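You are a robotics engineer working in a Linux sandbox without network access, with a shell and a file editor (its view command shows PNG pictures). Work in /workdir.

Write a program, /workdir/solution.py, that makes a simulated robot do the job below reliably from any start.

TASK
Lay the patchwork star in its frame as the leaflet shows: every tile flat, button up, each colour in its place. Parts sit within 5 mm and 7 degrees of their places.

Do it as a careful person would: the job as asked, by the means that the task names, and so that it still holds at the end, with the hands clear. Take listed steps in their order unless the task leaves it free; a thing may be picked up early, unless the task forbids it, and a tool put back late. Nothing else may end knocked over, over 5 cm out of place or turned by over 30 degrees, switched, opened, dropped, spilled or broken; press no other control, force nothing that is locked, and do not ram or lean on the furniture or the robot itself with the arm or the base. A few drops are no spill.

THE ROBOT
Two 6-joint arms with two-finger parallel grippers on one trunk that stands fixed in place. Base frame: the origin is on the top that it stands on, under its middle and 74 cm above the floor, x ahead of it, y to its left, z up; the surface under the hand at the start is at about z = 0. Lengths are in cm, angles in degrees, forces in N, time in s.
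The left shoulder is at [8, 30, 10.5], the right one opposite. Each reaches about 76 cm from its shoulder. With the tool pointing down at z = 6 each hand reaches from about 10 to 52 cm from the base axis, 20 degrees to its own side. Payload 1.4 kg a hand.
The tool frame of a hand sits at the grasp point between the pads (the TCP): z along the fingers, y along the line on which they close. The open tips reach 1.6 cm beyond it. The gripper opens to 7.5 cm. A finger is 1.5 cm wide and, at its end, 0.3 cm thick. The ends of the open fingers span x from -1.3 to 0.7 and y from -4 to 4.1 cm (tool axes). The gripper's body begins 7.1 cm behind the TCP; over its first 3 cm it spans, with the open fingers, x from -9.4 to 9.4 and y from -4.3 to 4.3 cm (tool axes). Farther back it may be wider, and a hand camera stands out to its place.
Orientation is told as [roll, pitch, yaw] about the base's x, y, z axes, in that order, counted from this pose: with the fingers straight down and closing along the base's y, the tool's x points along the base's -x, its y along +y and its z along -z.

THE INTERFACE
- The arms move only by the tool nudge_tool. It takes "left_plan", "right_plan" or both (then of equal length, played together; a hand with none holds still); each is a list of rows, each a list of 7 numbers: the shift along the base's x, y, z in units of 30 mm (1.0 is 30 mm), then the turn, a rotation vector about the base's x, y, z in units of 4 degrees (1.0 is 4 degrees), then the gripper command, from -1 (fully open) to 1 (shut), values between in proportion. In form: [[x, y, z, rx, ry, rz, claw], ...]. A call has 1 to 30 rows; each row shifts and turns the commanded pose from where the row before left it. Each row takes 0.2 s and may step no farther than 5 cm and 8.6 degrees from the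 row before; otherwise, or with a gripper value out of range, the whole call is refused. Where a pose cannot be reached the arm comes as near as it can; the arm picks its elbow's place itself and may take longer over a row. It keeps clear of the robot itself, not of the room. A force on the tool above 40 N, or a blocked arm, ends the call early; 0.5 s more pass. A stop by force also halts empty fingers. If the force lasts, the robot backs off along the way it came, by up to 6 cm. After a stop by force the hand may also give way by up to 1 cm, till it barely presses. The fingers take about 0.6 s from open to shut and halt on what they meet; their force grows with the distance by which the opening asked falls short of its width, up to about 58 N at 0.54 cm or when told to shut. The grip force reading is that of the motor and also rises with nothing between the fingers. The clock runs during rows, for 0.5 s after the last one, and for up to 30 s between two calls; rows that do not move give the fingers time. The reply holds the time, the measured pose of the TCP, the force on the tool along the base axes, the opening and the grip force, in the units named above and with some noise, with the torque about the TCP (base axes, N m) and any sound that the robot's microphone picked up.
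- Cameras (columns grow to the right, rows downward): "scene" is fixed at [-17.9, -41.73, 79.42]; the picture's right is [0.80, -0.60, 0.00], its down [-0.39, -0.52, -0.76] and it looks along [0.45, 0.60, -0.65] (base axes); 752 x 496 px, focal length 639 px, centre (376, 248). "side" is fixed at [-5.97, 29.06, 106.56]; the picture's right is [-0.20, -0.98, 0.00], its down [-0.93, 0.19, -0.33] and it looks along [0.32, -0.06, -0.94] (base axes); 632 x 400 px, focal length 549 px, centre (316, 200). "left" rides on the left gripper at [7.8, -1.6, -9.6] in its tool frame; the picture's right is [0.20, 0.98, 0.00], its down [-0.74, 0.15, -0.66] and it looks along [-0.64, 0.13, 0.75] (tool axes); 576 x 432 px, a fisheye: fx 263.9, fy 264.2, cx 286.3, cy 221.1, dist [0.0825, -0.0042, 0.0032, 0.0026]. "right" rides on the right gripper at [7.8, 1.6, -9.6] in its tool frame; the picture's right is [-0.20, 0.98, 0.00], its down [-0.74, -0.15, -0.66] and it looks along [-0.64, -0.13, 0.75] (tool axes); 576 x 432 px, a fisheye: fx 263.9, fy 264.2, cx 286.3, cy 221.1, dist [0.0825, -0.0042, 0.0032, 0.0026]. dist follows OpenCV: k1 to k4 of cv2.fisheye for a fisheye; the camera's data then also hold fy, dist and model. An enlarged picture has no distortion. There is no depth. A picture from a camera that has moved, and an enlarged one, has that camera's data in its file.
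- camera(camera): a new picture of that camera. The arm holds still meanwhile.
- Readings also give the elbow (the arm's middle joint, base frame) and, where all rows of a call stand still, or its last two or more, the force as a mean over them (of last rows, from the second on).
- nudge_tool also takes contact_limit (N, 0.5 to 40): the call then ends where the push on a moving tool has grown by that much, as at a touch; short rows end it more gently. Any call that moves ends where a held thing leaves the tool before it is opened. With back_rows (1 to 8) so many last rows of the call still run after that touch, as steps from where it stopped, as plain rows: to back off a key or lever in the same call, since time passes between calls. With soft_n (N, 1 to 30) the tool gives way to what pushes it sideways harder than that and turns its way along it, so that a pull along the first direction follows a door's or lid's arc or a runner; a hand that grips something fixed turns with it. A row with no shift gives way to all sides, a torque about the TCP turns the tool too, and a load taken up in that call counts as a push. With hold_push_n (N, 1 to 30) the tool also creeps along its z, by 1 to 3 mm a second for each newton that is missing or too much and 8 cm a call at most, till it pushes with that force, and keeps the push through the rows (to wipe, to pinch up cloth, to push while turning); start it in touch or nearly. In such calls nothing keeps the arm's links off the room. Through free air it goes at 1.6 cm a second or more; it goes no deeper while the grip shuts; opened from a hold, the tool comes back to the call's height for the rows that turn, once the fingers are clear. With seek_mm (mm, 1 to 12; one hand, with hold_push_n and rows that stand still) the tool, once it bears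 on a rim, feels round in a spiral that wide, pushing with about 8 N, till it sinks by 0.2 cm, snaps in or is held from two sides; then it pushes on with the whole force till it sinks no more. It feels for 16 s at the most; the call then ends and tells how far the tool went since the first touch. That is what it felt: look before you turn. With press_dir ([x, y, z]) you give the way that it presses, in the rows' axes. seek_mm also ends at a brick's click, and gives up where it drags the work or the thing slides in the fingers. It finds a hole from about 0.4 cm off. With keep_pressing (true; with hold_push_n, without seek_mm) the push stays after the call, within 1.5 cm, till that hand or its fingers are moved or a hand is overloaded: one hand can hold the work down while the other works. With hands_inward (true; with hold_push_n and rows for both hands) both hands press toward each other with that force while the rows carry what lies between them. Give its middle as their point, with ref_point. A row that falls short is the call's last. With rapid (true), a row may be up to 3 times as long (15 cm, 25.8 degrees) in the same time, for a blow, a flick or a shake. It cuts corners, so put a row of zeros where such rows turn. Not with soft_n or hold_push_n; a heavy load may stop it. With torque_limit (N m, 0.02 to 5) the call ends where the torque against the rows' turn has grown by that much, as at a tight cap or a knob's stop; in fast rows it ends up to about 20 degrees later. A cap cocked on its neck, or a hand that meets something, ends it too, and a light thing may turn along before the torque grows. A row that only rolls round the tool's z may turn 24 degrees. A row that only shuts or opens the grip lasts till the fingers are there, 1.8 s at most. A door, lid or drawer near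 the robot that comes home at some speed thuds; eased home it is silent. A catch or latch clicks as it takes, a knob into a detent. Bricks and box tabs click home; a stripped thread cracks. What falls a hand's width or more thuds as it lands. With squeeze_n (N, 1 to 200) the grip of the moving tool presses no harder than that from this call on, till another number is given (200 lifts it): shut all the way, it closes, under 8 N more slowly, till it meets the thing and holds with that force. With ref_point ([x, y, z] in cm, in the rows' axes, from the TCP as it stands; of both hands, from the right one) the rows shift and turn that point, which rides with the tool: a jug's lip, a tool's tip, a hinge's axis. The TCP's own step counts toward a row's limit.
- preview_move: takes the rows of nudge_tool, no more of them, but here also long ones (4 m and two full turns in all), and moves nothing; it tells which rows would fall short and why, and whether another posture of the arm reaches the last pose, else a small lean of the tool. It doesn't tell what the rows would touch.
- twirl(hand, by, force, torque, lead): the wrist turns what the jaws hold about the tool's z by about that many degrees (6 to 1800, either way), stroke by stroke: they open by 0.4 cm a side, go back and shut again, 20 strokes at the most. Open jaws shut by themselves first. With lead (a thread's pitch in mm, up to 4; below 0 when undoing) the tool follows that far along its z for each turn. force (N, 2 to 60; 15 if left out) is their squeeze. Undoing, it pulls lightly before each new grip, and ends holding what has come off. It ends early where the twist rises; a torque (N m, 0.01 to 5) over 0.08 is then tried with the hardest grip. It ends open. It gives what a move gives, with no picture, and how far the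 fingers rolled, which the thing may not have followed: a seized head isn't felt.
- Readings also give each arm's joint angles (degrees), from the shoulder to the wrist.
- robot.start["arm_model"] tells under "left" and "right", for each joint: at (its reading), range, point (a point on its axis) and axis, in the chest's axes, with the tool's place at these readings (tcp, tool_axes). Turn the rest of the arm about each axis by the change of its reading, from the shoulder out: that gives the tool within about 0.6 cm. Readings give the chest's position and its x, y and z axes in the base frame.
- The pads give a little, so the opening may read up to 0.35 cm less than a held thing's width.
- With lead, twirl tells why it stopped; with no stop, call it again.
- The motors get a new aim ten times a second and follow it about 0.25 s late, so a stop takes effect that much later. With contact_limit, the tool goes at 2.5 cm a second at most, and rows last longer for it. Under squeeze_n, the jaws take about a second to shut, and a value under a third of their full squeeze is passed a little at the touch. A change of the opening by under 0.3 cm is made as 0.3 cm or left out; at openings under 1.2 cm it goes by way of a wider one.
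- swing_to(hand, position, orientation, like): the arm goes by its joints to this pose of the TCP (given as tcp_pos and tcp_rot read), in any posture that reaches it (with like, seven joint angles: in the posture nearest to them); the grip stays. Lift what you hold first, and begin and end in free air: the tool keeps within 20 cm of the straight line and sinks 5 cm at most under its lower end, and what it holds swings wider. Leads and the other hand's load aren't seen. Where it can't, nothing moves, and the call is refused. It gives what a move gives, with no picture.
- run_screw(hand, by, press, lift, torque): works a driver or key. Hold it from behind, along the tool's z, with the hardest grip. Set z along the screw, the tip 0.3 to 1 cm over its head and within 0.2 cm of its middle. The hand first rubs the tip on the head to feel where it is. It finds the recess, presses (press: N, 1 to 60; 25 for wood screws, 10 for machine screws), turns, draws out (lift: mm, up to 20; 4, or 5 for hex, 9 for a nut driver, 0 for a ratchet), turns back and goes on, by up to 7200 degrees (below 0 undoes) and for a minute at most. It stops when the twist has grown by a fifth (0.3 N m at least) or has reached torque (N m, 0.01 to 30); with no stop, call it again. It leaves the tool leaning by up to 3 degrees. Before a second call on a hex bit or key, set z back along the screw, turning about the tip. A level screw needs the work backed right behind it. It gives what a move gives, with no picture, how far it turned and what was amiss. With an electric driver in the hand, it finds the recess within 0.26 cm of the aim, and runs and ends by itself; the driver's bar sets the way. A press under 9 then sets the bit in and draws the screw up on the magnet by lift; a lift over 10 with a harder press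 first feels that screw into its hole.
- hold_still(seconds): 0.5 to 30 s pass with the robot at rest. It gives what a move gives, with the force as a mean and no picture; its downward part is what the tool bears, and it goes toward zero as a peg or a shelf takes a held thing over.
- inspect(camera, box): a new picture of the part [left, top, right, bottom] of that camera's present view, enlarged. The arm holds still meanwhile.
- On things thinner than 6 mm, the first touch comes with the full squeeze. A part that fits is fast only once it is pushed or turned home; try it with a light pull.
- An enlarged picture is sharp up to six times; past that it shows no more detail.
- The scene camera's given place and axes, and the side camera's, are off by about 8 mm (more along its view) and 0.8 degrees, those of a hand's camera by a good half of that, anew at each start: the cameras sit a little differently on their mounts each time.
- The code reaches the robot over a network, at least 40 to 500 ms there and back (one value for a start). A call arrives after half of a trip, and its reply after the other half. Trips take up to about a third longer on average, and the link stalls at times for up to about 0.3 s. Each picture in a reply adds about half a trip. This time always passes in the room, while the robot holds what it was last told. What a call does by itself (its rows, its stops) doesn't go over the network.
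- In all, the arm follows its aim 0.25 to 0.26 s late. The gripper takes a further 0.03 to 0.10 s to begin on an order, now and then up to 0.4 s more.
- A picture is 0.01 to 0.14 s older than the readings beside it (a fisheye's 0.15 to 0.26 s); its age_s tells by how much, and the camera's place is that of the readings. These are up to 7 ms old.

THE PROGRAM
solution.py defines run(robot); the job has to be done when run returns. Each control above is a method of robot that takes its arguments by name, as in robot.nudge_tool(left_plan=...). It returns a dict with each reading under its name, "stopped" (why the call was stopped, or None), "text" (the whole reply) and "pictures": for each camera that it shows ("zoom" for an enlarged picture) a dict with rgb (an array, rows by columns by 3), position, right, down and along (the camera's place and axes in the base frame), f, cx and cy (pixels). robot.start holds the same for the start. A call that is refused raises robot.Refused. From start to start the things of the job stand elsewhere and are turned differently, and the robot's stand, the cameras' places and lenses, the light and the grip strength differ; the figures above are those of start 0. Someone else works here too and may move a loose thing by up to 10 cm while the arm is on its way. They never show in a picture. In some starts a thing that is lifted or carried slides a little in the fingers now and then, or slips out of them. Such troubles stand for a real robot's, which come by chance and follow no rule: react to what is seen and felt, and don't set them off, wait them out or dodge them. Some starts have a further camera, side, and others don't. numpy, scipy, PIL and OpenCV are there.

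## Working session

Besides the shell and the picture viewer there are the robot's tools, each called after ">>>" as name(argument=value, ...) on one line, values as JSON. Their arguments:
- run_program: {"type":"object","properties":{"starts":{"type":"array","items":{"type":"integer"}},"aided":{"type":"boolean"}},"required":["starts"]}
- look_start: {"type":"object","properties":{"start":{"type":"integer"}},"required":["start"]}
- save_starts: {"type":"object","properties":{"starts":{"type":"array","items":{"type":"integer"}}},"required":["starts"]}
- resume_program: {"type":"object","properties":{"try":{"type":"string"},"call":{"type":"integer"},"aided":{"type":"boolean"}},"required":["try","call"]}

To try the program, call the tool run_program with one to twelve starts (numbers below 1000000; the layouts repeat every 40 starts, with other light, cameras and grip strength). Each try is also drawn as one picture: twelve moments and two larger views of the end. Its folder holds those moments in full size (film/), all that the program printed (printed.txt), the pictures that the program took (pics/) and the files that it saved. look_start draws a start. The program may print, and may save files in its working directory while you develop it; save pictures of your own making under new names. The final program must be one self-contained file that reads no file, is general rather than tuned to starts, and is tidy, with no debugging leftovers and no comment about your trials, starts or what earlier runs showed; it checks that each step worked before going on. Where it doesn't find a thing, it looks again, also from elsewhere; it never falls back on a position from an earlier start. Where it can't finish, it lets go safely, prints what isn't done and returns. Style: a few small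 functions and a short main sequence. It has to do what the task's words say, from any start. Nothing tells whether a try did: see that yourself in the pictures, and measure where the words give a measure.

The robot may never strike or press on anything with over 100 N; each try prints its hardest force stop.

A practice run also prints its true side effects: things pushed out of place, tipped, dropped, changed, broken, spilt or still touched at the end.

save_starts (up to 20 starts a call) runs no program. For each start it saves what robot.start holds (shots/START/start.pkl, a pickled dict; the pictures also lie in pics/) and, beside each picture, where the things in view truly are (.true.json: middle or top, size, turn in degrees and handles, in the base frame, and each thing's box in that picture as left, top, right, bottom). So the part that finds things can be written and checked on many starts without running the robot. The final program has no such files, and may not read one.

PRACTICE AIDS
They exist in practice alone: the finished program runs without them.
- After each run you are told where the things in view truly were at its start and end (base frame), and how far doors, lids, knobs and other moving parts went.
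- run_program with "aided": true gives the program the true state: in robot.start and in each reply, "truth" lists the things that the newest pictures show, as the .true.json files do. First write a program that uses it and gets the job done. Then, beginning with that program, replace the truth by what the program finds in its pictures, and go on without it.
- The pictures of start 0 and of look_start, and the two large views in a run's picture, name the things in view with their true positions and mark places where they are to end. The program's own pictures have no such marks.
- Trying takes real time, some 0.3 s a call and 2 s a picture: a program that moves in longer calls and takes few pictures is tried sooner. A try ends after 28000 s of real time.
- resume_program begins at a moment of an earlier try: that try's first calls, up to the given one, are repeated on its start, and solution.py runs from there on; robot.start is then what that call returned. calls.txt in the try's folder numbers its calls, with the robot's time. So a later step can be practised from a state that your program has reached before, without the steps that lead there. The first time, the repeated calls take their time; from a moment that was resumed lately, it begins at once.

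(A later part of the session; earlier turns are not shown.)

>>> run_program(starts=[102,103,87,91,95,59,60,27,28,31,32,33], aided=true)

```text
start 102: the program ran to its end; ended at 1690 s after 1164 calls; force stops 0; side effects: none; picture: runs/020_start102/film.png
truly, at the start (base frame, cm): patchwork frame middle [29.6, -6.2, 1.0], turned -96.0 degrees; pink centre tile middle [43.0, 20.0, 1.7], turned -87.0 degrees; red point tile middle [24.7, -26.4, 1.7], turned -177.0 degrees; red point tile middle [31.9, -41.6, 1.7], turned -94.0 degrees; red point tile middle [39.1, -34.0, 1.7], turned 2.0 degrees; red point tile middle [46.3, -26.4, 1.7], turned 88.0 degrees; blue point tile middle [24.7, -34.0, 1.7], turned -87.0 degrees; blue point tile middle [31.9, -26.4, 1.7], turned -4.0 degrees; blue point tile middle [39.1, -41.6, 1.7], turned 92.0 degrees; blue point tile middle [46.3, -34.0, 1.7], turned 178.0 degrees; white triangle tile middle [23.1, 35.3, 1.2], turned 169.0 degrees; white triangle tile middle [28.7, 12.7, 1.7], turned 2.0 degrees; white triangle tile middle [32.5, 26.0, 1.7], turned -88.0 degrees; white triangle tile middle [11.3, 14.3, 1.2], turned 155.0 degrees; yellow corner tile middle [14.9, -30.2, 1.2], turned 67.0 degrees; yellow corner tile middle [31.9, -34.0, 1.7], turned -94.0 degrees
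truly, at the end (base frame, cm): patchwork frame middle [29.5, -6.3, 1.0], turned -96.0 degrees; pink centre tile middle [29.4, -6.4, 2.4], turned -96.0 degrees; red point tile middle [36.5, -4.6, 2.4], turned -95.0 degrees; red point tile middle [27.8, 0.7, 2.4], turned -6.0 degrees; red point tile middle [22.5, -8.0, 2.4], turned 84.0 degrees; red point tile middle [31.1, -13.3, 2.4], turned 175.0 degrees; blue point tile middle [36.1, -9.3, 2.4], turned -6.0 degrees; blue point tile middle [32.4, 0.3, 2.4], turned 85.0 degrees; blue point tile middle [22.9, -3.5, 2.4], turned 174.0 degrees; blue point tile middle [26.5, -12.9, 2.4], turned -95.0 degrees; white triangle tile middle [30.0, 0.5, 2.4], turned 174.0 degrees; white triangle tile middle [28.8, -13.1, 2.4], turned -5.0 degrees; white triangle tile middle [22.7, -5.8, 2.4], turned -96.0 degrees; white triangle tile middle [36.3, -7.0, 2.4], turned 84.0 degrees; yellow corner tile middle [22.1, -12.4, 2.4], turned 85.0 degrees; yellow corner tile middle [23.4, 1.1, 2.4], turned -6.0 degrees
[207 p32 t308] TROUBLE the right arm was held up (stopped in row 27 (right hand): the arm was blocked (arm nea
[457 p33 t326] TROUBLE a yellow tile is out of reach
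[829 p86 t1024] STRUCK ('white', 0) 0.93 0.93 [-0.17 -0.29  0.    0.    0.   -0.98]
The star is laid.
real 2616 cpu 109 sim 1689.8 {'preview_move': (599, 631), 'nudge_tool': (365, 1399), 'camera': (89, 230), 'inspect': (110, 233), 'swing_to': (1, 1)} from 08:13:03

start 103: the program ran to its end; ended at 1253 s after 720 calls; force stops 0; side effects: none; picture: runs/020_start103/film.png
truly, at the start (base frame, cm): patchwork frame middle [29.6, 7.8, 1.0], turned -82.0 degrees; pink centre tile middle [43.0, 35.0, 1.7], turned -87.0 degrees; red point tile middle [24.7, -11.4, 1.7], turned -177.0 degrees; red point tile middle [31.9, -26.6, 1.7], turned -94.0 degrees; red point tile middle [39.1, -19.0, 1.7], turned 2.0 degrees; red point tile middle [46.3, -11.4, 1.7], turned 88.0 degrees; blue point tile middle [24.7, -19.0, 1.7], turned -87.0 degrees; blue point tile middle [31.9, -11.4, 1.7], turned -4.0 degrees; blue point tile middle [39.1, -26.6, 1.7], turned 92.0 degrees; blue point tile middle [46.3, -19.0, 1.7], turned 178.0 degrees; white triangle tile middle [13.2, 38.4, 1.2], turned 83.0 degrees; white triangle tile middle [25.0, 29.0, 1.7], turned -94.0 degrees; white triangle tile middle [32.5, 41.0, 1.7], turned -88.0 degrees; white triangle tile middle [32.5, 29.0, 1.7], turned -92.0 degrees; yellow corner tile middle [7.4, -12.8, 1.2], turned -84.0 degrees; yellow corner tile middle [31.9, -19.0, 1.7], turned -94.0 degrees
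truly, at the end (base frame, cm): patchwork frame middle [29.3, 7.3, 1.0], turned -82.0 degrees; pink centre tile middle [29.4, 7.3, 2.4], turned -173.0 degrees; red point tile middle [35.8, 10.5, 2.4], turned -83.0 degrees; red point tile middle [26.1, 13.8, 2.4], turned 7.0 degrees; red point tile middle [22.9, 4.2, 2.4], turned 96.0 degrees; red point tile middle [32.6, 0.8, 2.4], turned -172.0 degrees; blue point tile middle [36.4, 5.9, 2.4], turned 8.0 degrees; blue point tile middle [30.7, 14.4, 2.4], turned 97.0 degrees; blue point tile middle [22.4, 8.7, 2.4], turned -172.0 degrees; blue point tile middle [27.9, 0.2, 2.4], turned -83.0 degrees; white triangle tile middle [30.3, 0.6, 2.4], turned 8.0 degrees; white triangle tile middle [22.6, 6.4, 2.4], turned -82.0 degrees; white triangle tile middle [36.1, 8.2, 2.4], turned 98.0 degrees; white triangle tile middle [28.4, 14.1, 2.4], turned -172.0 degrees; yellow corner tile middle [35.1, 14.9, 2.4], turned 7.0 degrees; yellow corner tile middle [23.5, -0.3, 2.4], turned -82.0 degrees
The star is laid.
real 2007 cpu 72 sim 1253.0 {'preview_move': (142, 116), 'nudge_tool': (384, 1386), 'camera': (85, 201), 'inspect': (109, 219)} from 08:12:28

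start 87: the program ran to its end; ended at 952 s after 628 calls; force stops 0; side effects: none; picture: runs/020_start87/film.png
truly, at the start (base frame, cm): patchwork frame middle [28.2, 28.6, 1.0], turned -97.0 degrees; pink centre tile middle [38.0, 55.0, 1.7], turned -87.0 degrees; red point tile middle [19.7, 8.6, 1.7], turned -177.0 degrees; red point tile middle [26.9, -6.6, 1.7], turned -94.0 degrees; red point tile middle [34.1, 1.0, 1.7], turned 2.0 degrees; red point tile middle [41.3, 8.6, 1.7], turned 88.0 degrees; blue point tile middle [19.7, 1.0, 1.7], turned -87.0 degrees; blue point tile middle [26.9, 8.6, 1.7], turned -4.0 degrees; blue point tile middle [34.1, -6.6, 1.7], turned 92.0 degrees; blue point tile middle [41.3, 1.0, 1.7], turned 178.0 degrees; white triangle tile middle [6.5, 55.3, 1.2], turned -149.0 degrees; white triangle tile middle [8.8, 46.9, 1.2], turned 173.0 degrees; white triangle tile middle [23.1, 61.1, 1.7], turned 170.0 degrees; white triangle tile middle [24.1, 50.6, 1.7], turned 137.0 degrees; yellow corner tile middle [2.4, 10.1, 1.2], turned -21.0 degrees; yellow corner tile middle [26.9, 1.0, 1.7], turned -94.0 degrees
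truly, at the end (base frame, cm): patchwork frame middle [28.0, 28.1, 1.0], turned -97.0 degrees; pink centre tile middle [28.1, 28.2, 2.4], turned -96.0 degrees; red point tile middle [35.1, 29.5, 2.4], turned -96.0 degrees; red point tile middle [26.5, 35.1, 2.4], turned -7.0 degrees; red point tile middle [21.0, 26.5, 2.4], turned 83.0 degrees; red point tile middle [29.5, 21.0, 2.4], turned 173.0 degrees; blue point tile middle [34.5, 24.9, 2.4], turned -7.0 degrees; blue point tile middle [31.2, 34.6, 2.4], turned 83.0 degrees; blue point tile middle [24.8, 21.6, 2.4], turned -97.0 degrees; blue point tile middle [21.5, 31.1, 2.4], turned 173.0 degrees; white triangle tile middle [21.2, 28.8, 2.4], turned -97.0 degrees; white triangle tile middle [27.2, 21.3, 2.4], turned -7.0 degrees; white triangle tile middle [28.9, 34.8, 2.4], turned 173.0 degrees; white triangle tile middle [34.8, 27.2, 2.4], turned 83.0 degrees; yellow corner tile middle [34.0, 20.5, 2.4], turned -7.0 degrees; yellow corner tile middle [20.4, 22.1, 2.4], turned -7.0 degrees
The star is laid.
real 1688 cpu 61 sim 951.7 {'preview_move': (88, 49), 'nudge_tool': (346, 1191), 'camera': (86, 175), 'inspect': (108, 207)} from 08:12:27

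start 91: the program ran to its end; ended at 1362 s after 790 calls; force stops 0; side effects: none; picture: runs/020_start91/film.png
truly, at the start (base frame, cm): patchwork frame middle [33.5, -2.2, 1.0], turned -96.0 degrees; pink centre tile middle [43.0, 25.0, 1.7], turned -87.0 degrees; red point tile middle [24.7, -21.4, 1.7], turned -177.0 degrees; red point tile middle [31.9, -36.6, 1.7], turned -94.0 degrees; red point tile middle [39.1, -29.0, 1.7], turned 2.0 degrees; red point tile middle [46.3, -21.4, 1.7], turned 88.0 degrees; blue point tile middle [24.7, -29.0, 1.7], turned -87.0 degrees; blue point tile middle [31.9, -21.4, 1.7], turned -4.0 degrees; blue point tile middle [39.1, -36.6, 1.7], turned 92.0 degrees; blue point tile middle [46.3, -29.0, 1.7], turned 178.0 degrees; white triangle tile middle [17.1, 29.6, 1.2], turned -78.0 degrees; white triangle tile middle [13.7, 15.6, 1.2], turned -80.0 degrees; white triangle tile middle [32.4, 34.0, 1.7], turned -71.0 degrees; white triangle tile middle [32.5, 19.0, 1.7], turned -92.0 degrees; yellow corner tile middle [11.7, -18.3, 1.2], turned 140.0 degrees; yellow corner tile middle [31.9, -29.0, 1.7], turned -94.0 degrees
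truly, at the end (base frame, cm): patchwork frame middle [33.3, -2.2, 1.0], turned -97.0 degrees; pink centre tile middle [33.5, -2.1, 2.4], turned -96.0 degrees; red point tile middle [40.4, -0.7, 2.4], turned -96.0 degrees; red point tile middle [31.8, 4.8, 2.4], turned -7.0 degrees; red point tile middle [26.3, -3.6, 2.4], turned 83.0 degrees; red point tile middle [34.7, -9.2, 2.4], turned 174.0 degrees; blue point tile middle [39.8, -5.4, 2.4], turned -7.0 degrees; blue point tile middle [36.5, 4.3, 2.4], turned 83.0 degrees; blue point tile middle [26.9, 0.9, 2.4], turned 173.0 degrees; blue point tile middle [30.3, -8.8, 2.4], turned -97.0 degrees; white triangle tile middle [32.5, -9.0, 2.4], turned -7.0 degrees; white triangle tile middle [26.6, -1.3, 2.4], turned -96.0 degrees; white triangle tile middle [34.1, 4.5, 2.4], turned 173.0 degrees; white triangle tile middle [40.1, -3.1, 2.4], turned 83.0 degrees; yellow corner tile middle [40.9, 3.7, 2.4], turned 173.0 degrees; yellow corner tile middle [39.2, -9.8, 2.4], turned -97.0 degrees
[32 p8 t74] TROUBLE the yellow tile is no longer where it lay
[650 p167 t1183] STRUCK ('white', 0) 0.91 0.37 [-0.17  0.03  0.    0.    0.   -0.01]
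[650 p167 t1183] STRUCK ('white', 1) 0.80 0.04 [0.09 0.08 0.   0.   0.   0.09]
[650 p167 t1183] STRUCK ('blue', 2) 0.94 0.29 [ 0.03 -0.15  0.    0.    0.    0.16]
The star is laid.
real 2167 cpu 83 sim 1361.8 {'preview_move': (139, 97), 'nudge_tool': (402, 1448), 'camera': (96, 223), 'inspect': (153, 309)} from 08:13:43

start 95: the program ran to its end; ended at 1038 s after 687 calls; force stops 0; side effects: none; picture: runs/020_start95/film.png
truly, at the start (base frame, cm): patchwork frame middle [31.7, 3.3, 1.0], turned -87.0 degrees; pink centre tile middle [43.0, 30.0, 1.7], turned -87.0 degrees; red point tile middle [24.7, -16.4, 1.7], turned -177.0 degrees; red point tile middle [31.9, -31.6, 1.7], turned -94.0 degrees; red point tile middle [39.1, -24.0, 1.7], turned 2.0 degrees; red point tile middle [46.3, -16.4, 1.7], turned 88.0 degrees; blue point tile middle [24.7, -24.0, 1.7], turned -87.0 degrees; blue point tile middle [31.9, -16.4, 1.7], turned -4.0 degrees; blue point tile middle [39.1, -31.6, 1.7], turned 92.0 degrees; blue point tile middle [46.3, -24.0, 1.7], turned 178.0 degrees; white triangle tile middle [15.9, 34.5, 1.2], turned -65.0 degrees; white triangle tile middle [28.1, 25.1, 1.7], turned 117.0 degrees; white triangle tile middle [32.5, 36.0, 1.7], turned -88.0 degrees; white triangle tile middle [14.2, 20.6, 1.2], turned -70.0 degrees; yellow corner tile middle [9.4, -12.4, 1.2], turned 31.0 degrees; yellow corner tile middle [31.9, -24.0, 1.7], turned -94.0 degrees
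truly, at the end (base frame, cm): patchwork frame middle [31.5, 3.1, 1.0], turned -88.0 degrees; pink centre tile middle [31.5, 3.1, 2.4], turned -88.0 degrees; red point tile middle [34.0, -3.7, 2.4], turned -177.0 degrees; red point tile middle [38.3, 5.6, 2.4], turned -87.0 degrees; red point tile middle [28.9, 9.8, 2.4], turned 2.0 degrees; red point tile middle [24.9, 0.4, 2.4], turned 92.0 degrees; blue point tile middle [29.6, -3.7, 2.4], turned -88.0 degrees; blue point tile middle [38.4, 1.0, 2.4], turned 3.0 degrees; blue point tile middle [33.6, 10.0, 2.4], turned 92.0 degrees; blue point tile middle [24.6, 5.2, 2.4], turned -177.0 degrees; white triangle tile middle [31.7, -3.7, 2.4], turned 3.0 degrees; white triangle tile middle [38.3, 3.3, 2.4], turned 92.0 degrees; white triangle tile middle [31.1, 9.9, 2.4], turned -178.0 degrees; white triangle tile middle [24.7, 2.7, 2.4], turned -88.0 degrees; yellow corner tile middle [38.0, 10.1, 2.4], turned 92.0 degrees; yellow corner tile middle [25.0, -4.0, 2.4], turned -88.0 degrees
[291 p77 t472] TROUBLE the left arm was held up (None)
The star is laid.
real 1757 cpu 88 sim 1037.9 {'preview_move': (120, 71), 'nudge_tool': (365, 1216), 'camera': (90, 179), 'inspect': (111, 192), 'swing_to': (1, 0)} from 08:13:40

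start 59: the program ran to its end; ended at 1106 s after 633 calls; force stops 0; side effects: none; picture: runs/020_start59/film.png
truly, at the start (base frame, cm): patchwork frame middle [30.5, -8.0, 1.0], turned -91.0 degrees; pink centre tile middle [43.0, 20.0, 1.7], turned -87.0 degrees; red point tile middle [24.7, -26.4, 1.7], turned -177.0 degrees; red point tile middle [31.9, -41.6, 1.7], turned -94.0 degrees; red point tile middle [39.1, -34.0, 1.7], turned 2.0 degrees; red point tile middle [46.3, -26.4, 1.7], turned 88.0 degrees; blue point tile middle [24.7, -34.0, 1.7], turned -87.0 degrees; blue point tile middle [31.9, -26.4, 1.7], turned -4.0 degrees; blue point tile middle [39.1, -41.6, 1.7], turned 92.0 degrees; blue point tile middle [46.3, -34.0, 1.7], turned 178.0 degrees; white triangle tile middle [14.9, 22.1, 1.2], turned -111.0 degrees; white triangle tile middle [9.9, 7.4, 1.2], turned 105.0 degrees; white triangle tile middle [27.5, 24.6, 1.7], turned 145.0 degrees; white triangle tile middle [32.5, 14.0, 1.7], turned -92.0 degrees; yellow corner tile middle [24.7, -41.6, 1.7], turned -87.0 degrees; yellow corner tile middle [31.9, -34.0, 1.7], turned -94.0 degrees
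truly, at the end (base frame, cm): patchwork frame middle [30.5, -8.0, 1.0], turned -91.0 degrees; pink centre tile middle [30.6, -7.9, 2.4], turned -90.0 degrees; red point tile middle [37.3, -5.7, 2.4], turned -91.0 degrees; red point tile middle [28.2, -1.1, 2.4], turned -1.0 degrees; red point tile middle [23.6, -10.2, 2.4], turned 90.0 degrees; red point tile middle [32.8, -14.9, 2.4], turned 180.0 degrees; blue point tile middle [37.3, -10.4, 2.4], turned -1.0 degrees; blue point tile middle [33.0, -1.2, 2.4], turned 89.0 degrees; blue point tile middle [23.8, -5.6, 2.4], turned 179.0 degrees; blue point tile middle [28.1, -14.8, 2.4], turned -90.0 degrees; white triangle tile middle [30.5, -1.2, 2.4], turned 179.0 degrees; white triangle tile middle [30.3, -14.8, 2.4], turned -1.0 degrees; white triangle tile middle [37.3, -8.1, 2.4], turned 89.0 degrees; white triangle tile middle [23.7, -7.8, 2.4], turned -91.0 degrees; yellow corner tile middle [23.6, -14.7, 2.4], turned -1.0 degrees; yellow corner tile middle [23.8, -1.1, 2.4], turned -1.0 degrees
[493 p135 t888] TROUBLE the blue tile is not under the fingers
The star is laid.
real 1781 cpu 68 sim 1106.0 {'preview_move': (97, 64), 'nudge_tool': (341, 1229), 'camera': (85, 195), 'inspect': (110, 215)} from 08:13:43

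start 60: the program ran to its end; ended at 1017 s after 775 calls; force stops 0; side effects: none; picture: runs/020_start60/film.png
truly, at the start (base frame, cm): patchwork frame middle [30.0, 3.2, 1.0], turned -98.0 degrees; pink centre tile middle [43.0, 30.0, 1.7], turned -87.0 degrees; red point tile middle [24.7, -16.4, 1.7], turned -177.0 degrees; red point tile middle [31.9, -31.6, 1.7], turned -94.0 degrees; red point tile middle [39.1, -24.0, 1.7], turned 2.0 degrees; red point tile middle [46.3, -16.4, 1.7], turned 88.0 degrees; blue point tile middle [24.7, -24.0, 1.7], turned -87.0 degrees; blue point tile middle [31.9, -16.4, 1.7], turned -4.0 degrees; blue point tile middle [39.1, -31.6, 1.7], turned 92.0 degrees; blue point tile middle [46.3, -24.0, 1.7], turned 178.0 degrees; white triangle tile middle [25.0, 36.0, 1.7], turned -87.0 degrees; white triangle tile middle [25.0, 24.0, 1.7], turned -94.0 degrees; white triangle tile middle [32.5, 36.0, 1.7], turned -88.0 degrees; white triangle tile middle [32.5, 24.0, 1.7], turned -92.0 degrees; yellow corner tile middle [11.2, -16.9, 1.2], turned -38.0 degrees; yellow corner tile middle [31.9, -24.0, 1.7], turned -94.0 degrees
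truly, at the end (base frame, cm): patchwork frame middle [30.0, 3.2, 1.0], turned -99.0 degrees; pink centre tile middle [30.0, 3.1, 2.4], turned -98.0 degrees; red point tile middle [37.2, 4.5, 2.4], turned -98.0 degrees; red point tile middle [28.9, 10.3, 2.4], turned -9.0 degrees; red point tile middle [22.9, 1.9, 2.4], turned 82.0 degrees; red point tile middle [31.4, -3.9, 2.4], turned 172.0 degrees; blue point tile middle [36.5, -0.1, 2.4], turned -9.0 degrees; blue point tile middle [33.4, 9.6, 2.4], turned 81.0 degrees; blue point tile middle [23.6, 6.5, 2.4], turned 171.0 degrees; blue point tile middle [26.7, -3.2, 2.4], turned -99.0 degrees; white triangle tile middle [36.8, 2.2, 2.4], turned 81.0 degrees; white triangle tile middle [29.0, -3.5, 2.4], turned -9.0 degrees; white triangle tile middle [31.2, 9.9, 2.4], turned 172.0 degrees; white triangle tile middle [23.3, 4.2, 2.4], turned -99.0 degrees; yellow corner tile middle [37.8, 9.0, 2.4], turned -99.0 degrees; yellow corner tile middle [22.4, -2.5, 2.4], turned -9.0 degrees
[150 p38 t259] REGRIP 2.96 True
The star is laid.
real 1739 cpu 72 sim 1016.9 {'preview_move': (221, 115), 'nudge_tool': (363, 1177), 'camera': (83, 172), 'inspect': (108, 185)} from 08:13:04

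start 27: the program ran to its end; ended at 1272 s after 924 calls; force stops 0; side effects: none; picture: runs/020_start27/film.png
truly, at the start (base frame, cm): patchwork frame middle [24.8, 27.5, 1.0], turned -95.0 degrees; pink centre tile middle [38.0, 55.0, 1.7], turned -87.0 degrees; red point tile middle [19.7, 8.6, 1.7], turned -177.0 degrees; red point tile middle [26.9, -6.6, 1.7], turned -94.0 degrees; red point tile middle [34.1, 1.0, 1.7], turned 2.0 degrees; red point tile middle [41.3, 8.6, 1.7], turned 88.0 degrees; blue point tile middle [19.7, 1.0, 1.7], turned -87.0 degrees; blue point tile middle [26.9, 8.6, 1.7], turned -4.0 degrees; blue point tile middle [34.1, -6.6, 1.7], turned 92.0 degrees; blue point tile middle [41.3, 1.0, 1.7], turned 178.0 degrees; white triangle tile middle [6.7, 60.3, 1.2], turned -139.0 degrees; white triangle tile middle [8.5, 44.1, 1.2], turned -7.0 degrees; white triangle tile middle [27.5, 61.0, 1.7], turned -88.0 degrees; white triangle tile middle [27.5, 49.0, 1.7], turned -92.0 degrees; yellow corner tile middle [19.7, -6.6, 1.7], turned -87.0 degrees; yellow corner tile middle [26.9, 1.0, 1.7], turned -94.0 degrees
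truly, at the end (base frame, cm): patchwork frame middle [24.6, 27.4, 1.0], turned -95.0 degrees; pink centre tile middle [24.4, 27.5, 2.4], turned -95.0 degrees; red point tile middle [31.5, 29.0, 2.4], turned -95.0 degrees; red point tile middle [22.8, 34.4, 2.4], turned -5.0 degrees; red point tile middle [17.5, 25.6, 2.4], turned 85.0 degrees; red point tile middle [26.1, 20.4, 2.4], turned 175.0 degrees; blue point tile middle [31.2, 24.4, 2.4], turned -5.0 degrees; blue point tile middle [27.5, 34.0, 2.4], turned 84.0 degrees; blue point tile middle [21.6, 20.8, 2.4], turned -95.0 degrees; blue point tile middle [17.9, 30.3, 2.4], turned 175.0 degrees; white triangle tile middle [31.3, 26.8, 2.4], turned 85.0 degrees; white triangle tile middle [23.9, 20.6, 2.4], turned -5.0 degrees; white triangle tile middle [25.0, 34.2, 2.4], turned 175.0 degrees; white triangle tile middle [17.8, 28.0, 2.4], turned -95.0 degrees; yellow corner tile middle [17.2, 21.2, 2.4], turned -5.0 degrees; yellow corner tile middle [31.9, 33.6, 2.4], turned -5.0 degrees
[350 p73 t502] REGRIP 1.39 True
[564 p101 t711] TROUBLE the red tile is not held by its button
[575 p103 t730] TROUBLE the red tile is no longer where it lay
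The star is laid.
real 2057 cpu 79 sim 1272.2 {'preview_move': (263, 123), 'nudge_tool': (455, 1484), 'camera': (87, 162), 'inspect': (119, 200)} from 08:14:24

start 28: the program ran to its end; ended at 911 s after 607 calls; force stops 0; side effects: none; picture: runs/020_start28/film.png
truly, at the start (base frame, cm): patchwork frame middle [30.5, 3.8, 1.0], turned -85.0 degrees; pink centre tile middle [43.0, 30.0, 1.7], turned -87.0 degrees; red point tile middle [24.7, -16.4, 1.7], turned -177.0 degrees; red point tile middle [31.9, -31.6, 1.7], turned -94.0 degrees; red point tile middle [39.1, -24.0, 1.7], turned 2.0 degrees; red point tile middle [46.3, -16.4, 1.7], turned 88.0 degrees; blue point tile middle [24.7, -24.0, 1.7], turned -87.0 degrees; blue point tile middle [31.9, -16.4, 1.7], turned -4.0 degrees; blue point tile middle [39.1, -31.6, 1.7], turned 92.0 degrees; blue point tile middle [46.3, -24.0, 1.7], turned 178.0 degrees; white triangle tile middle [22.7, 37.0, 1.7], turned 109.0 degrees; white triangle tile middle [25.0, 24.0, 1.7], turned -94.0 degrees; white triangle tile middle [12.4, 19.2, 1.2], turned 85.0 degrees; white triangle tile middle [33.3, 30.2, 1.7], turned 105.0 degrees; yellow corner tile middle [15.4, -13.0, 1.2], turned -180.0 degrees; yellow corner tile middle [31.9, -24.0, 1.7], turned -94.0 degrees
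truly, at the end (base frame, cm): patchwork frame middle [29.9, 3.0, 1.0], turned -85.0 degrees; pink centre tile middle [30.0, 3.1, 2.4], turned -85.0 degrees; red point tile middle [32.9, -3.6, 2.4], turned -174.0 degrees; red point tile middle [36.5, 5.9, 2.4], turned -84.0 degrees; red point tile middle [26.9, 9.5, 2.4], turned 6.0 degrees; red point tile middle [23.4, 0.0, 2.4], turned 95.0 degrees; blue point tile middle [28.2, -4.0, 2.4], turned -85.0 degrees; blue point tile middle [36.9, 1.3, 2.4], turned 6.0 degrees; blue point tile middle [31.6, 10.0, 2.4], turned 95.0 degrees; blue point tile middle [22.9, 4.6, 2.4], turned -175.0 degrees; white triangle tile middle [23.2, 2.3, 2.4], turned -85.0 degrees; white triangle tile middle [29.2, 9.7, 2.4], turned -174.0 degrees; white triangle tile middle [30.7, -3.8, 2.4], turned 5.0 degrees; white triangle tile middle [36.7, 3.5, 2.4], turned 95.0 degrees; yellow corner tile middle [36.0, 10.4, 2.4], turned -85.0 degrees; yellow corner tile middle [37.3, -3.2, 2.4], turned -85.0 degrees
The star is laid.
real 1641 cpu 57 sim 910.7 {'preview_move': (83, 45), 'nudge_tool': (337, 1187), 'camera': (80, 153), 'inspect': (107, 186)} from 08:12:27

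start 31: the program ran to its end; ended at 997 s after 630 calls; force stops 0; side effects: none; picture: runs/020_start31/film.png
truly, at the start (base frame, cm): patchwork frame middle [30.0, 2.3, 1.0], turned -93.0 degrees; pink centre tile middle [43.0, 30.0, 1.7], turned -87.0 degrees; red point tile middle [24.7, -16.4, 1.7], turned -177.0 degrees; red point tile middle [31.9, -31.6, 1.7], turned -94.0 degrees; red point tile middle [39.1, -24.0, 1.7], turned 2.0 degrees; red point tile middle [46.3, -16.4, 1.7], turned 88.0 degrees; blue point tile middle [24.7, -24.0, 1.7], turned -87.0 degrees; blue point tile middle [31.9, -16.4, 1.7], turned -4.0 degrees; blue point tile middle [39.1, -31.6, 1.7], turned 92.0 degrees; blue point tile middle [46.3, -24.0, 1.7], turned 178.0 degrees; white triangle tile middle [21.3, 47.4, 1.2], turned -143.0 degrees; white triangle tile middle [24.7, 22.6, 1.7], turned -108.0 degrees; white triangle tile middle [32.5, 36.0, 1.7], turned -88.0 degrees; white triangle tile middle [32.5, 24.0, 1.7], turned -92.0 degrees; yellow corner tile middle [11.1, -15.4, 1.2], turned -114.0 degrees; yellow corner tile middle [31.9, -24.0, 1.7], turned -94.0 degrees
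truly, at the end (base frame, cm): patchwork frame middle [29.8, 2.2, 1.0], turned -93.0 degrees; pink centre tile middle [29.8, 2.3, 2.4], turned -92.0 degrees; red point tile middle [36.7, 4.2, 2.4], turned -92.0 degrees; red point tile middle [27.8, 9.1, 2.4], turned -3.0 degrees; red point tile middle [22.8, 0.2, 2.4], turned 87.0 degrees; red point tile middle [31.8, -4.7, 2.4], turned 177.0 degrees; blue point tile middle [27.1, -4.5, 2.4], turned -93.0 degrees; blue point tile middle [36.5, -0.5, 2.4], turned -3.0 degrees; blue point tile middle [32.5, 8.9, 2.4], turned 87.0 degrees; blue point tile middle [23.0, 4.8, 2.4], turned 177.0 degrees; white triangle tile middle [36.6, 1.8, 2.4], turned 87.0 degrees; white triangle tile middle [29.5, -4.6, 2.4], turned -3.0 degrees; white triangle tile middle [30.2, 9.0, 2.4], turned 177.0 degrees; white triangle tile middle [22.9, 2.4, 2.4], turned -93.0 degrees; yellow corner tile middle [36.9, 8.7, 2.4], turned -3.0 degrees; yellow corner tile middle [36.2, -4.9, 2.4], turned -93.0 degrees
The star is laid.
real 1710 cpu 63 sim 996.5 {'preview_move': (87, 48), 'nudge_tool': (345, 1193), 'camera': (87, 187), 'inspect': (111, 204)} from 08:13:03

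start 32: the program ran to its end; ended at 1178 s after 721 calls; force stops 0; side effects: none; picture: runs/020_start32/film.png
truly, at the start (base frame, cm): patchwork frame middle [32.8, 23.1, 1.0], turned -180.0 degrees; pink centre tile middle [43.0, 50.0, 1.7], turned -87.0 degrees; red point tile middle [24.7, 3.6, 1.7], turned -177.0 degrees; red point tile middle [31.9, -11.6, 1.7], turned -94.0 degrees; red point tile middle [39.1, -4.0, 1.7], turned 2.0 degrees; red point tile middle [46.3, 3.6, 1.7], turned 88.0 degrees; blue point tile middle [24.7, -4.0, 1.7], turned -87.0 degrees; blue point tile middle [31.9, 3.6, 1.7], turned -4.0 degrees; blue point tile middle [39.1, -11.6, 1.7], turned 92.0 degrees; blue point tile middle [46.3, -4.0, 1.7], turned 178.0 degrees; white triangle tile middle [25.0, 56.0, 1.7], turned -87.0 degrees; white triangle tile middle [14.0, 44.9, 1.2], turned -154.0 degrees; white triangle tile middle [32.5, 56.0, 1.7], turned -88.0 degrees; white triangle tile middle [30.2, 40.6, 1.7], turned 170.0 degrees; yellow corner tile middle [14.7, 4.0, 1.2], turned 62.0 degrees; yellow corner tile middle [31.9, -4.0, 1.7], turned -94.0 degrees
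truly, at the end (base frame, cm): patchwork frame middle [32.7, 23.1, 1.0], turned -180.0 degrees; pink centre tile middle [32.7, 23.2, 2.4], turned -90.0 degrees; red point tile middle [35.1, 16.3, 2.4], turned -180.0 degrees; red point tile middle [30.4, 29.9, 2.4], turned 0.0 degrees; red point tile middle [39.6, 25.3, 2.4], turned -90.0 degrees; red point tile middle [25.9, 20.7, 2.4], turned 91.0 degrees; blue point tile middle [30.5, 16.3, 2.4], turned -90.0 degrees; blue point tile middle [39.6, 20.8, 2.4], turned 0.0 degrees; blue point tile middle [35.1, 29.9, 2.4], turned 90.0 degrees; blue point tile middle [25.9, 25.5, 2.4], turned 180.0 degrees; white triangle tile middle [32.7, 29.9, 2.4], turned -180.0 degrees; white triangle tile middle [32.8, 16.3, 2.4], turned 0.0 degrees; white triangle tile middle [25.9, 23.2, 2.4], turned -90.0 degrees; white triangle tile middle [39.6, 23.0, 2.4], turned 90.0 degrees; yellow corner tile middle [26.0, 16.3, 2.4], turned 90.0 degrees; yellow corner tile middle [39.6, 16.3, 2.4], turned -90.0 degrees
[113 p29 t215] REGRIP 4.18 True
[567 p144 t966] STRUCK ('white', 2) 0.69 0.69 [ 0.12 -0.29  0.    0.    0.    1.08]
The star is laid.
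real 1897 cpu 80 sim 1178.0 {'preview_move': (112, 73), 'nudge_tool': (405, 1350), 'camera': (92, 187), 'inspect': (112, 197)} from 08:13:45

start 33: the program ran to its end; ended at 1229 s after 813 calls; force stops 0; side effects: none; picture: runs/020_start33/film.png
truly, at the start (base frame, cm): patchwork frame middle [31.9, 21.2, 1.0], turned -89.0 degrees; pink centre tile middle [43.0, 50.0, 1.7], turned -87.0 degrees; red point tile middle [24.7, 3.6, 1.7], turned -177.0 degrees; red point tile middle [31.9, -11.6, 1.7], turned -94.0 degrees; red point tile middle [39.1, -4.0, 1.7], turned 2.0 degrees; red point tile middle [46.3, 3.6, 1.7], turned 88.0 degrees; blue point tile middle [24.7, -4.0, 1.7], turned -87.0 degrees; blue point tile middle [31.9, 3.6, 1.7], turned -4.0 degrees; blue point tile middle [39.1, -11.6, 1.7], turned 92.0 degrees; blue point tile middle [46.3, -4.0, 1.7], turned 178.0 degrees; white triangle tile middle [12.2, 54.8, 1.2], turned 90.0 degrees; white triangle tile middle [33.4, 42.6, 1.7], turned 107.0 degrees; white triangle tile middle [29.5, 58.1, 1.7], turned -28.0 degrees; white triangle tile middle [12.3, 45.1, 1.2], turned -13.0 degrees; yellow corner tile middle [24.7, -11.6, 1.7], turned -87.0 degrees; yellow corner tile middle [31.9, -4.0, 1.7], turned -94.0 degrees
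truly, at the end (base frame, cm): patchwork frame middle [31.0, 19.9, 1.0], turned -90.0 degrees; pink centre tile middle [31.0, 19.8, 2.4], turned -90.0 degrees; red point tile middle [33.2, 13.1, 2.4], turned 180.0 degrees; red point tile middle [28.7, 26.7, 2.4], turned 0.0 degrees; red point tile middle [37.9, 22.3, 2.4], turned -90.0 degrees; red point tile middle [24.2, 17.6, 2.4], turned 90.0 degrees; blue point tile middle [24.2, 22.3, 2.4], turned 180.0 degrees; blue point tile middle [37.7, 17.5, 2.4], turned 0.0 degrees; blue point tile middle [33.1, 26.7, 2.4], turned 90.0 degrees; blue point tile middle [28.6, 13.1, 2.4], turned -90.0 degrees; white triangle tile middle [30.9, 13.1, 2.4], turned 0.0 degrees; white triangle tile middle [37.8, 19.8, 2.4], turned 90.0 degrees; white triangle tile middle [24.2, 19.9, 2.4], turned -90.0 degrees; white triangle tile middle [30.9, 26.7, 2.4], turned 180.0 degrees; yellow corner tile middle [37.8, 26.7, 2.4], turned 0.0 degrees; yellow corner tile middle [24.2, 26.7, 2.4], turned 0.0 degrees
[389 p115 t642] STRUCK ('yellow', 3) 0.72 0.72 [-0.61  0.05  0.    0.    0.   -0.16]
[389 p115 t642] STRUCK ('yellow', 2) 0.74 0.74 [-0.51 -0.67  0.    0.    0.   -0.19]
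[389 p115 t642] STRUCK ('white', 2) 0.94 0.94 [-0.06 -0.59  0.    0.    0.   -0.11]
[389 p115 t642] STRUCK ('red', 2) 0.83 0.83 [-0.08 -0.47  0.    0.    0.    2.03]
The star is laid.
real 2156 cpu 109 sim 1229.0 {'preview_move': (109, 60), 'nudge_tool': (453, 1520), 'camera': (111, 215), 'inspect': (140, 245)} from 08:12:33
```

```bash
cd /workdir; ls; cat build.sh; wc -l src/*.py; ls runs | tail -30
```

```text
__pycache__
build.sh
dev
out
pics
runs
shots
solution.py
src
src_bak1
src_bak2
src_bak3
src_bak4
src_bak5
src_bak6
start0
#!/bin/bash
cd /workdir/src
if [ "$1" = final ]; then cat [a-y]_*.py | grep -v '# DEV$' > ../solution.py; else cat [a-z]_*.py $2 > ../solution.py; fi
python -m py_compile ../solution.py && wc -l ../solution.py
  109 src/a_geo.py
  300 src/b_vis.py
   20 src/c_hand.py
  249 src/d_arm.py
  515 src/e_task.py
   40 src/z_dev.py
 1233 total
016_start62
016_start74
016_start80
017_start26
018_start26
019_start10
019_start12
019_start13
019_start14
019_start16
019_start17
019_start18
019_start20
019_start24
019_start25
019_start5
019_start63
020_start102
020_start103
020_start27
020_start28
020_start31
020_start32
020_start33
020_start59
020_start60
020_start87
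020_start91
020_start95
mock
```

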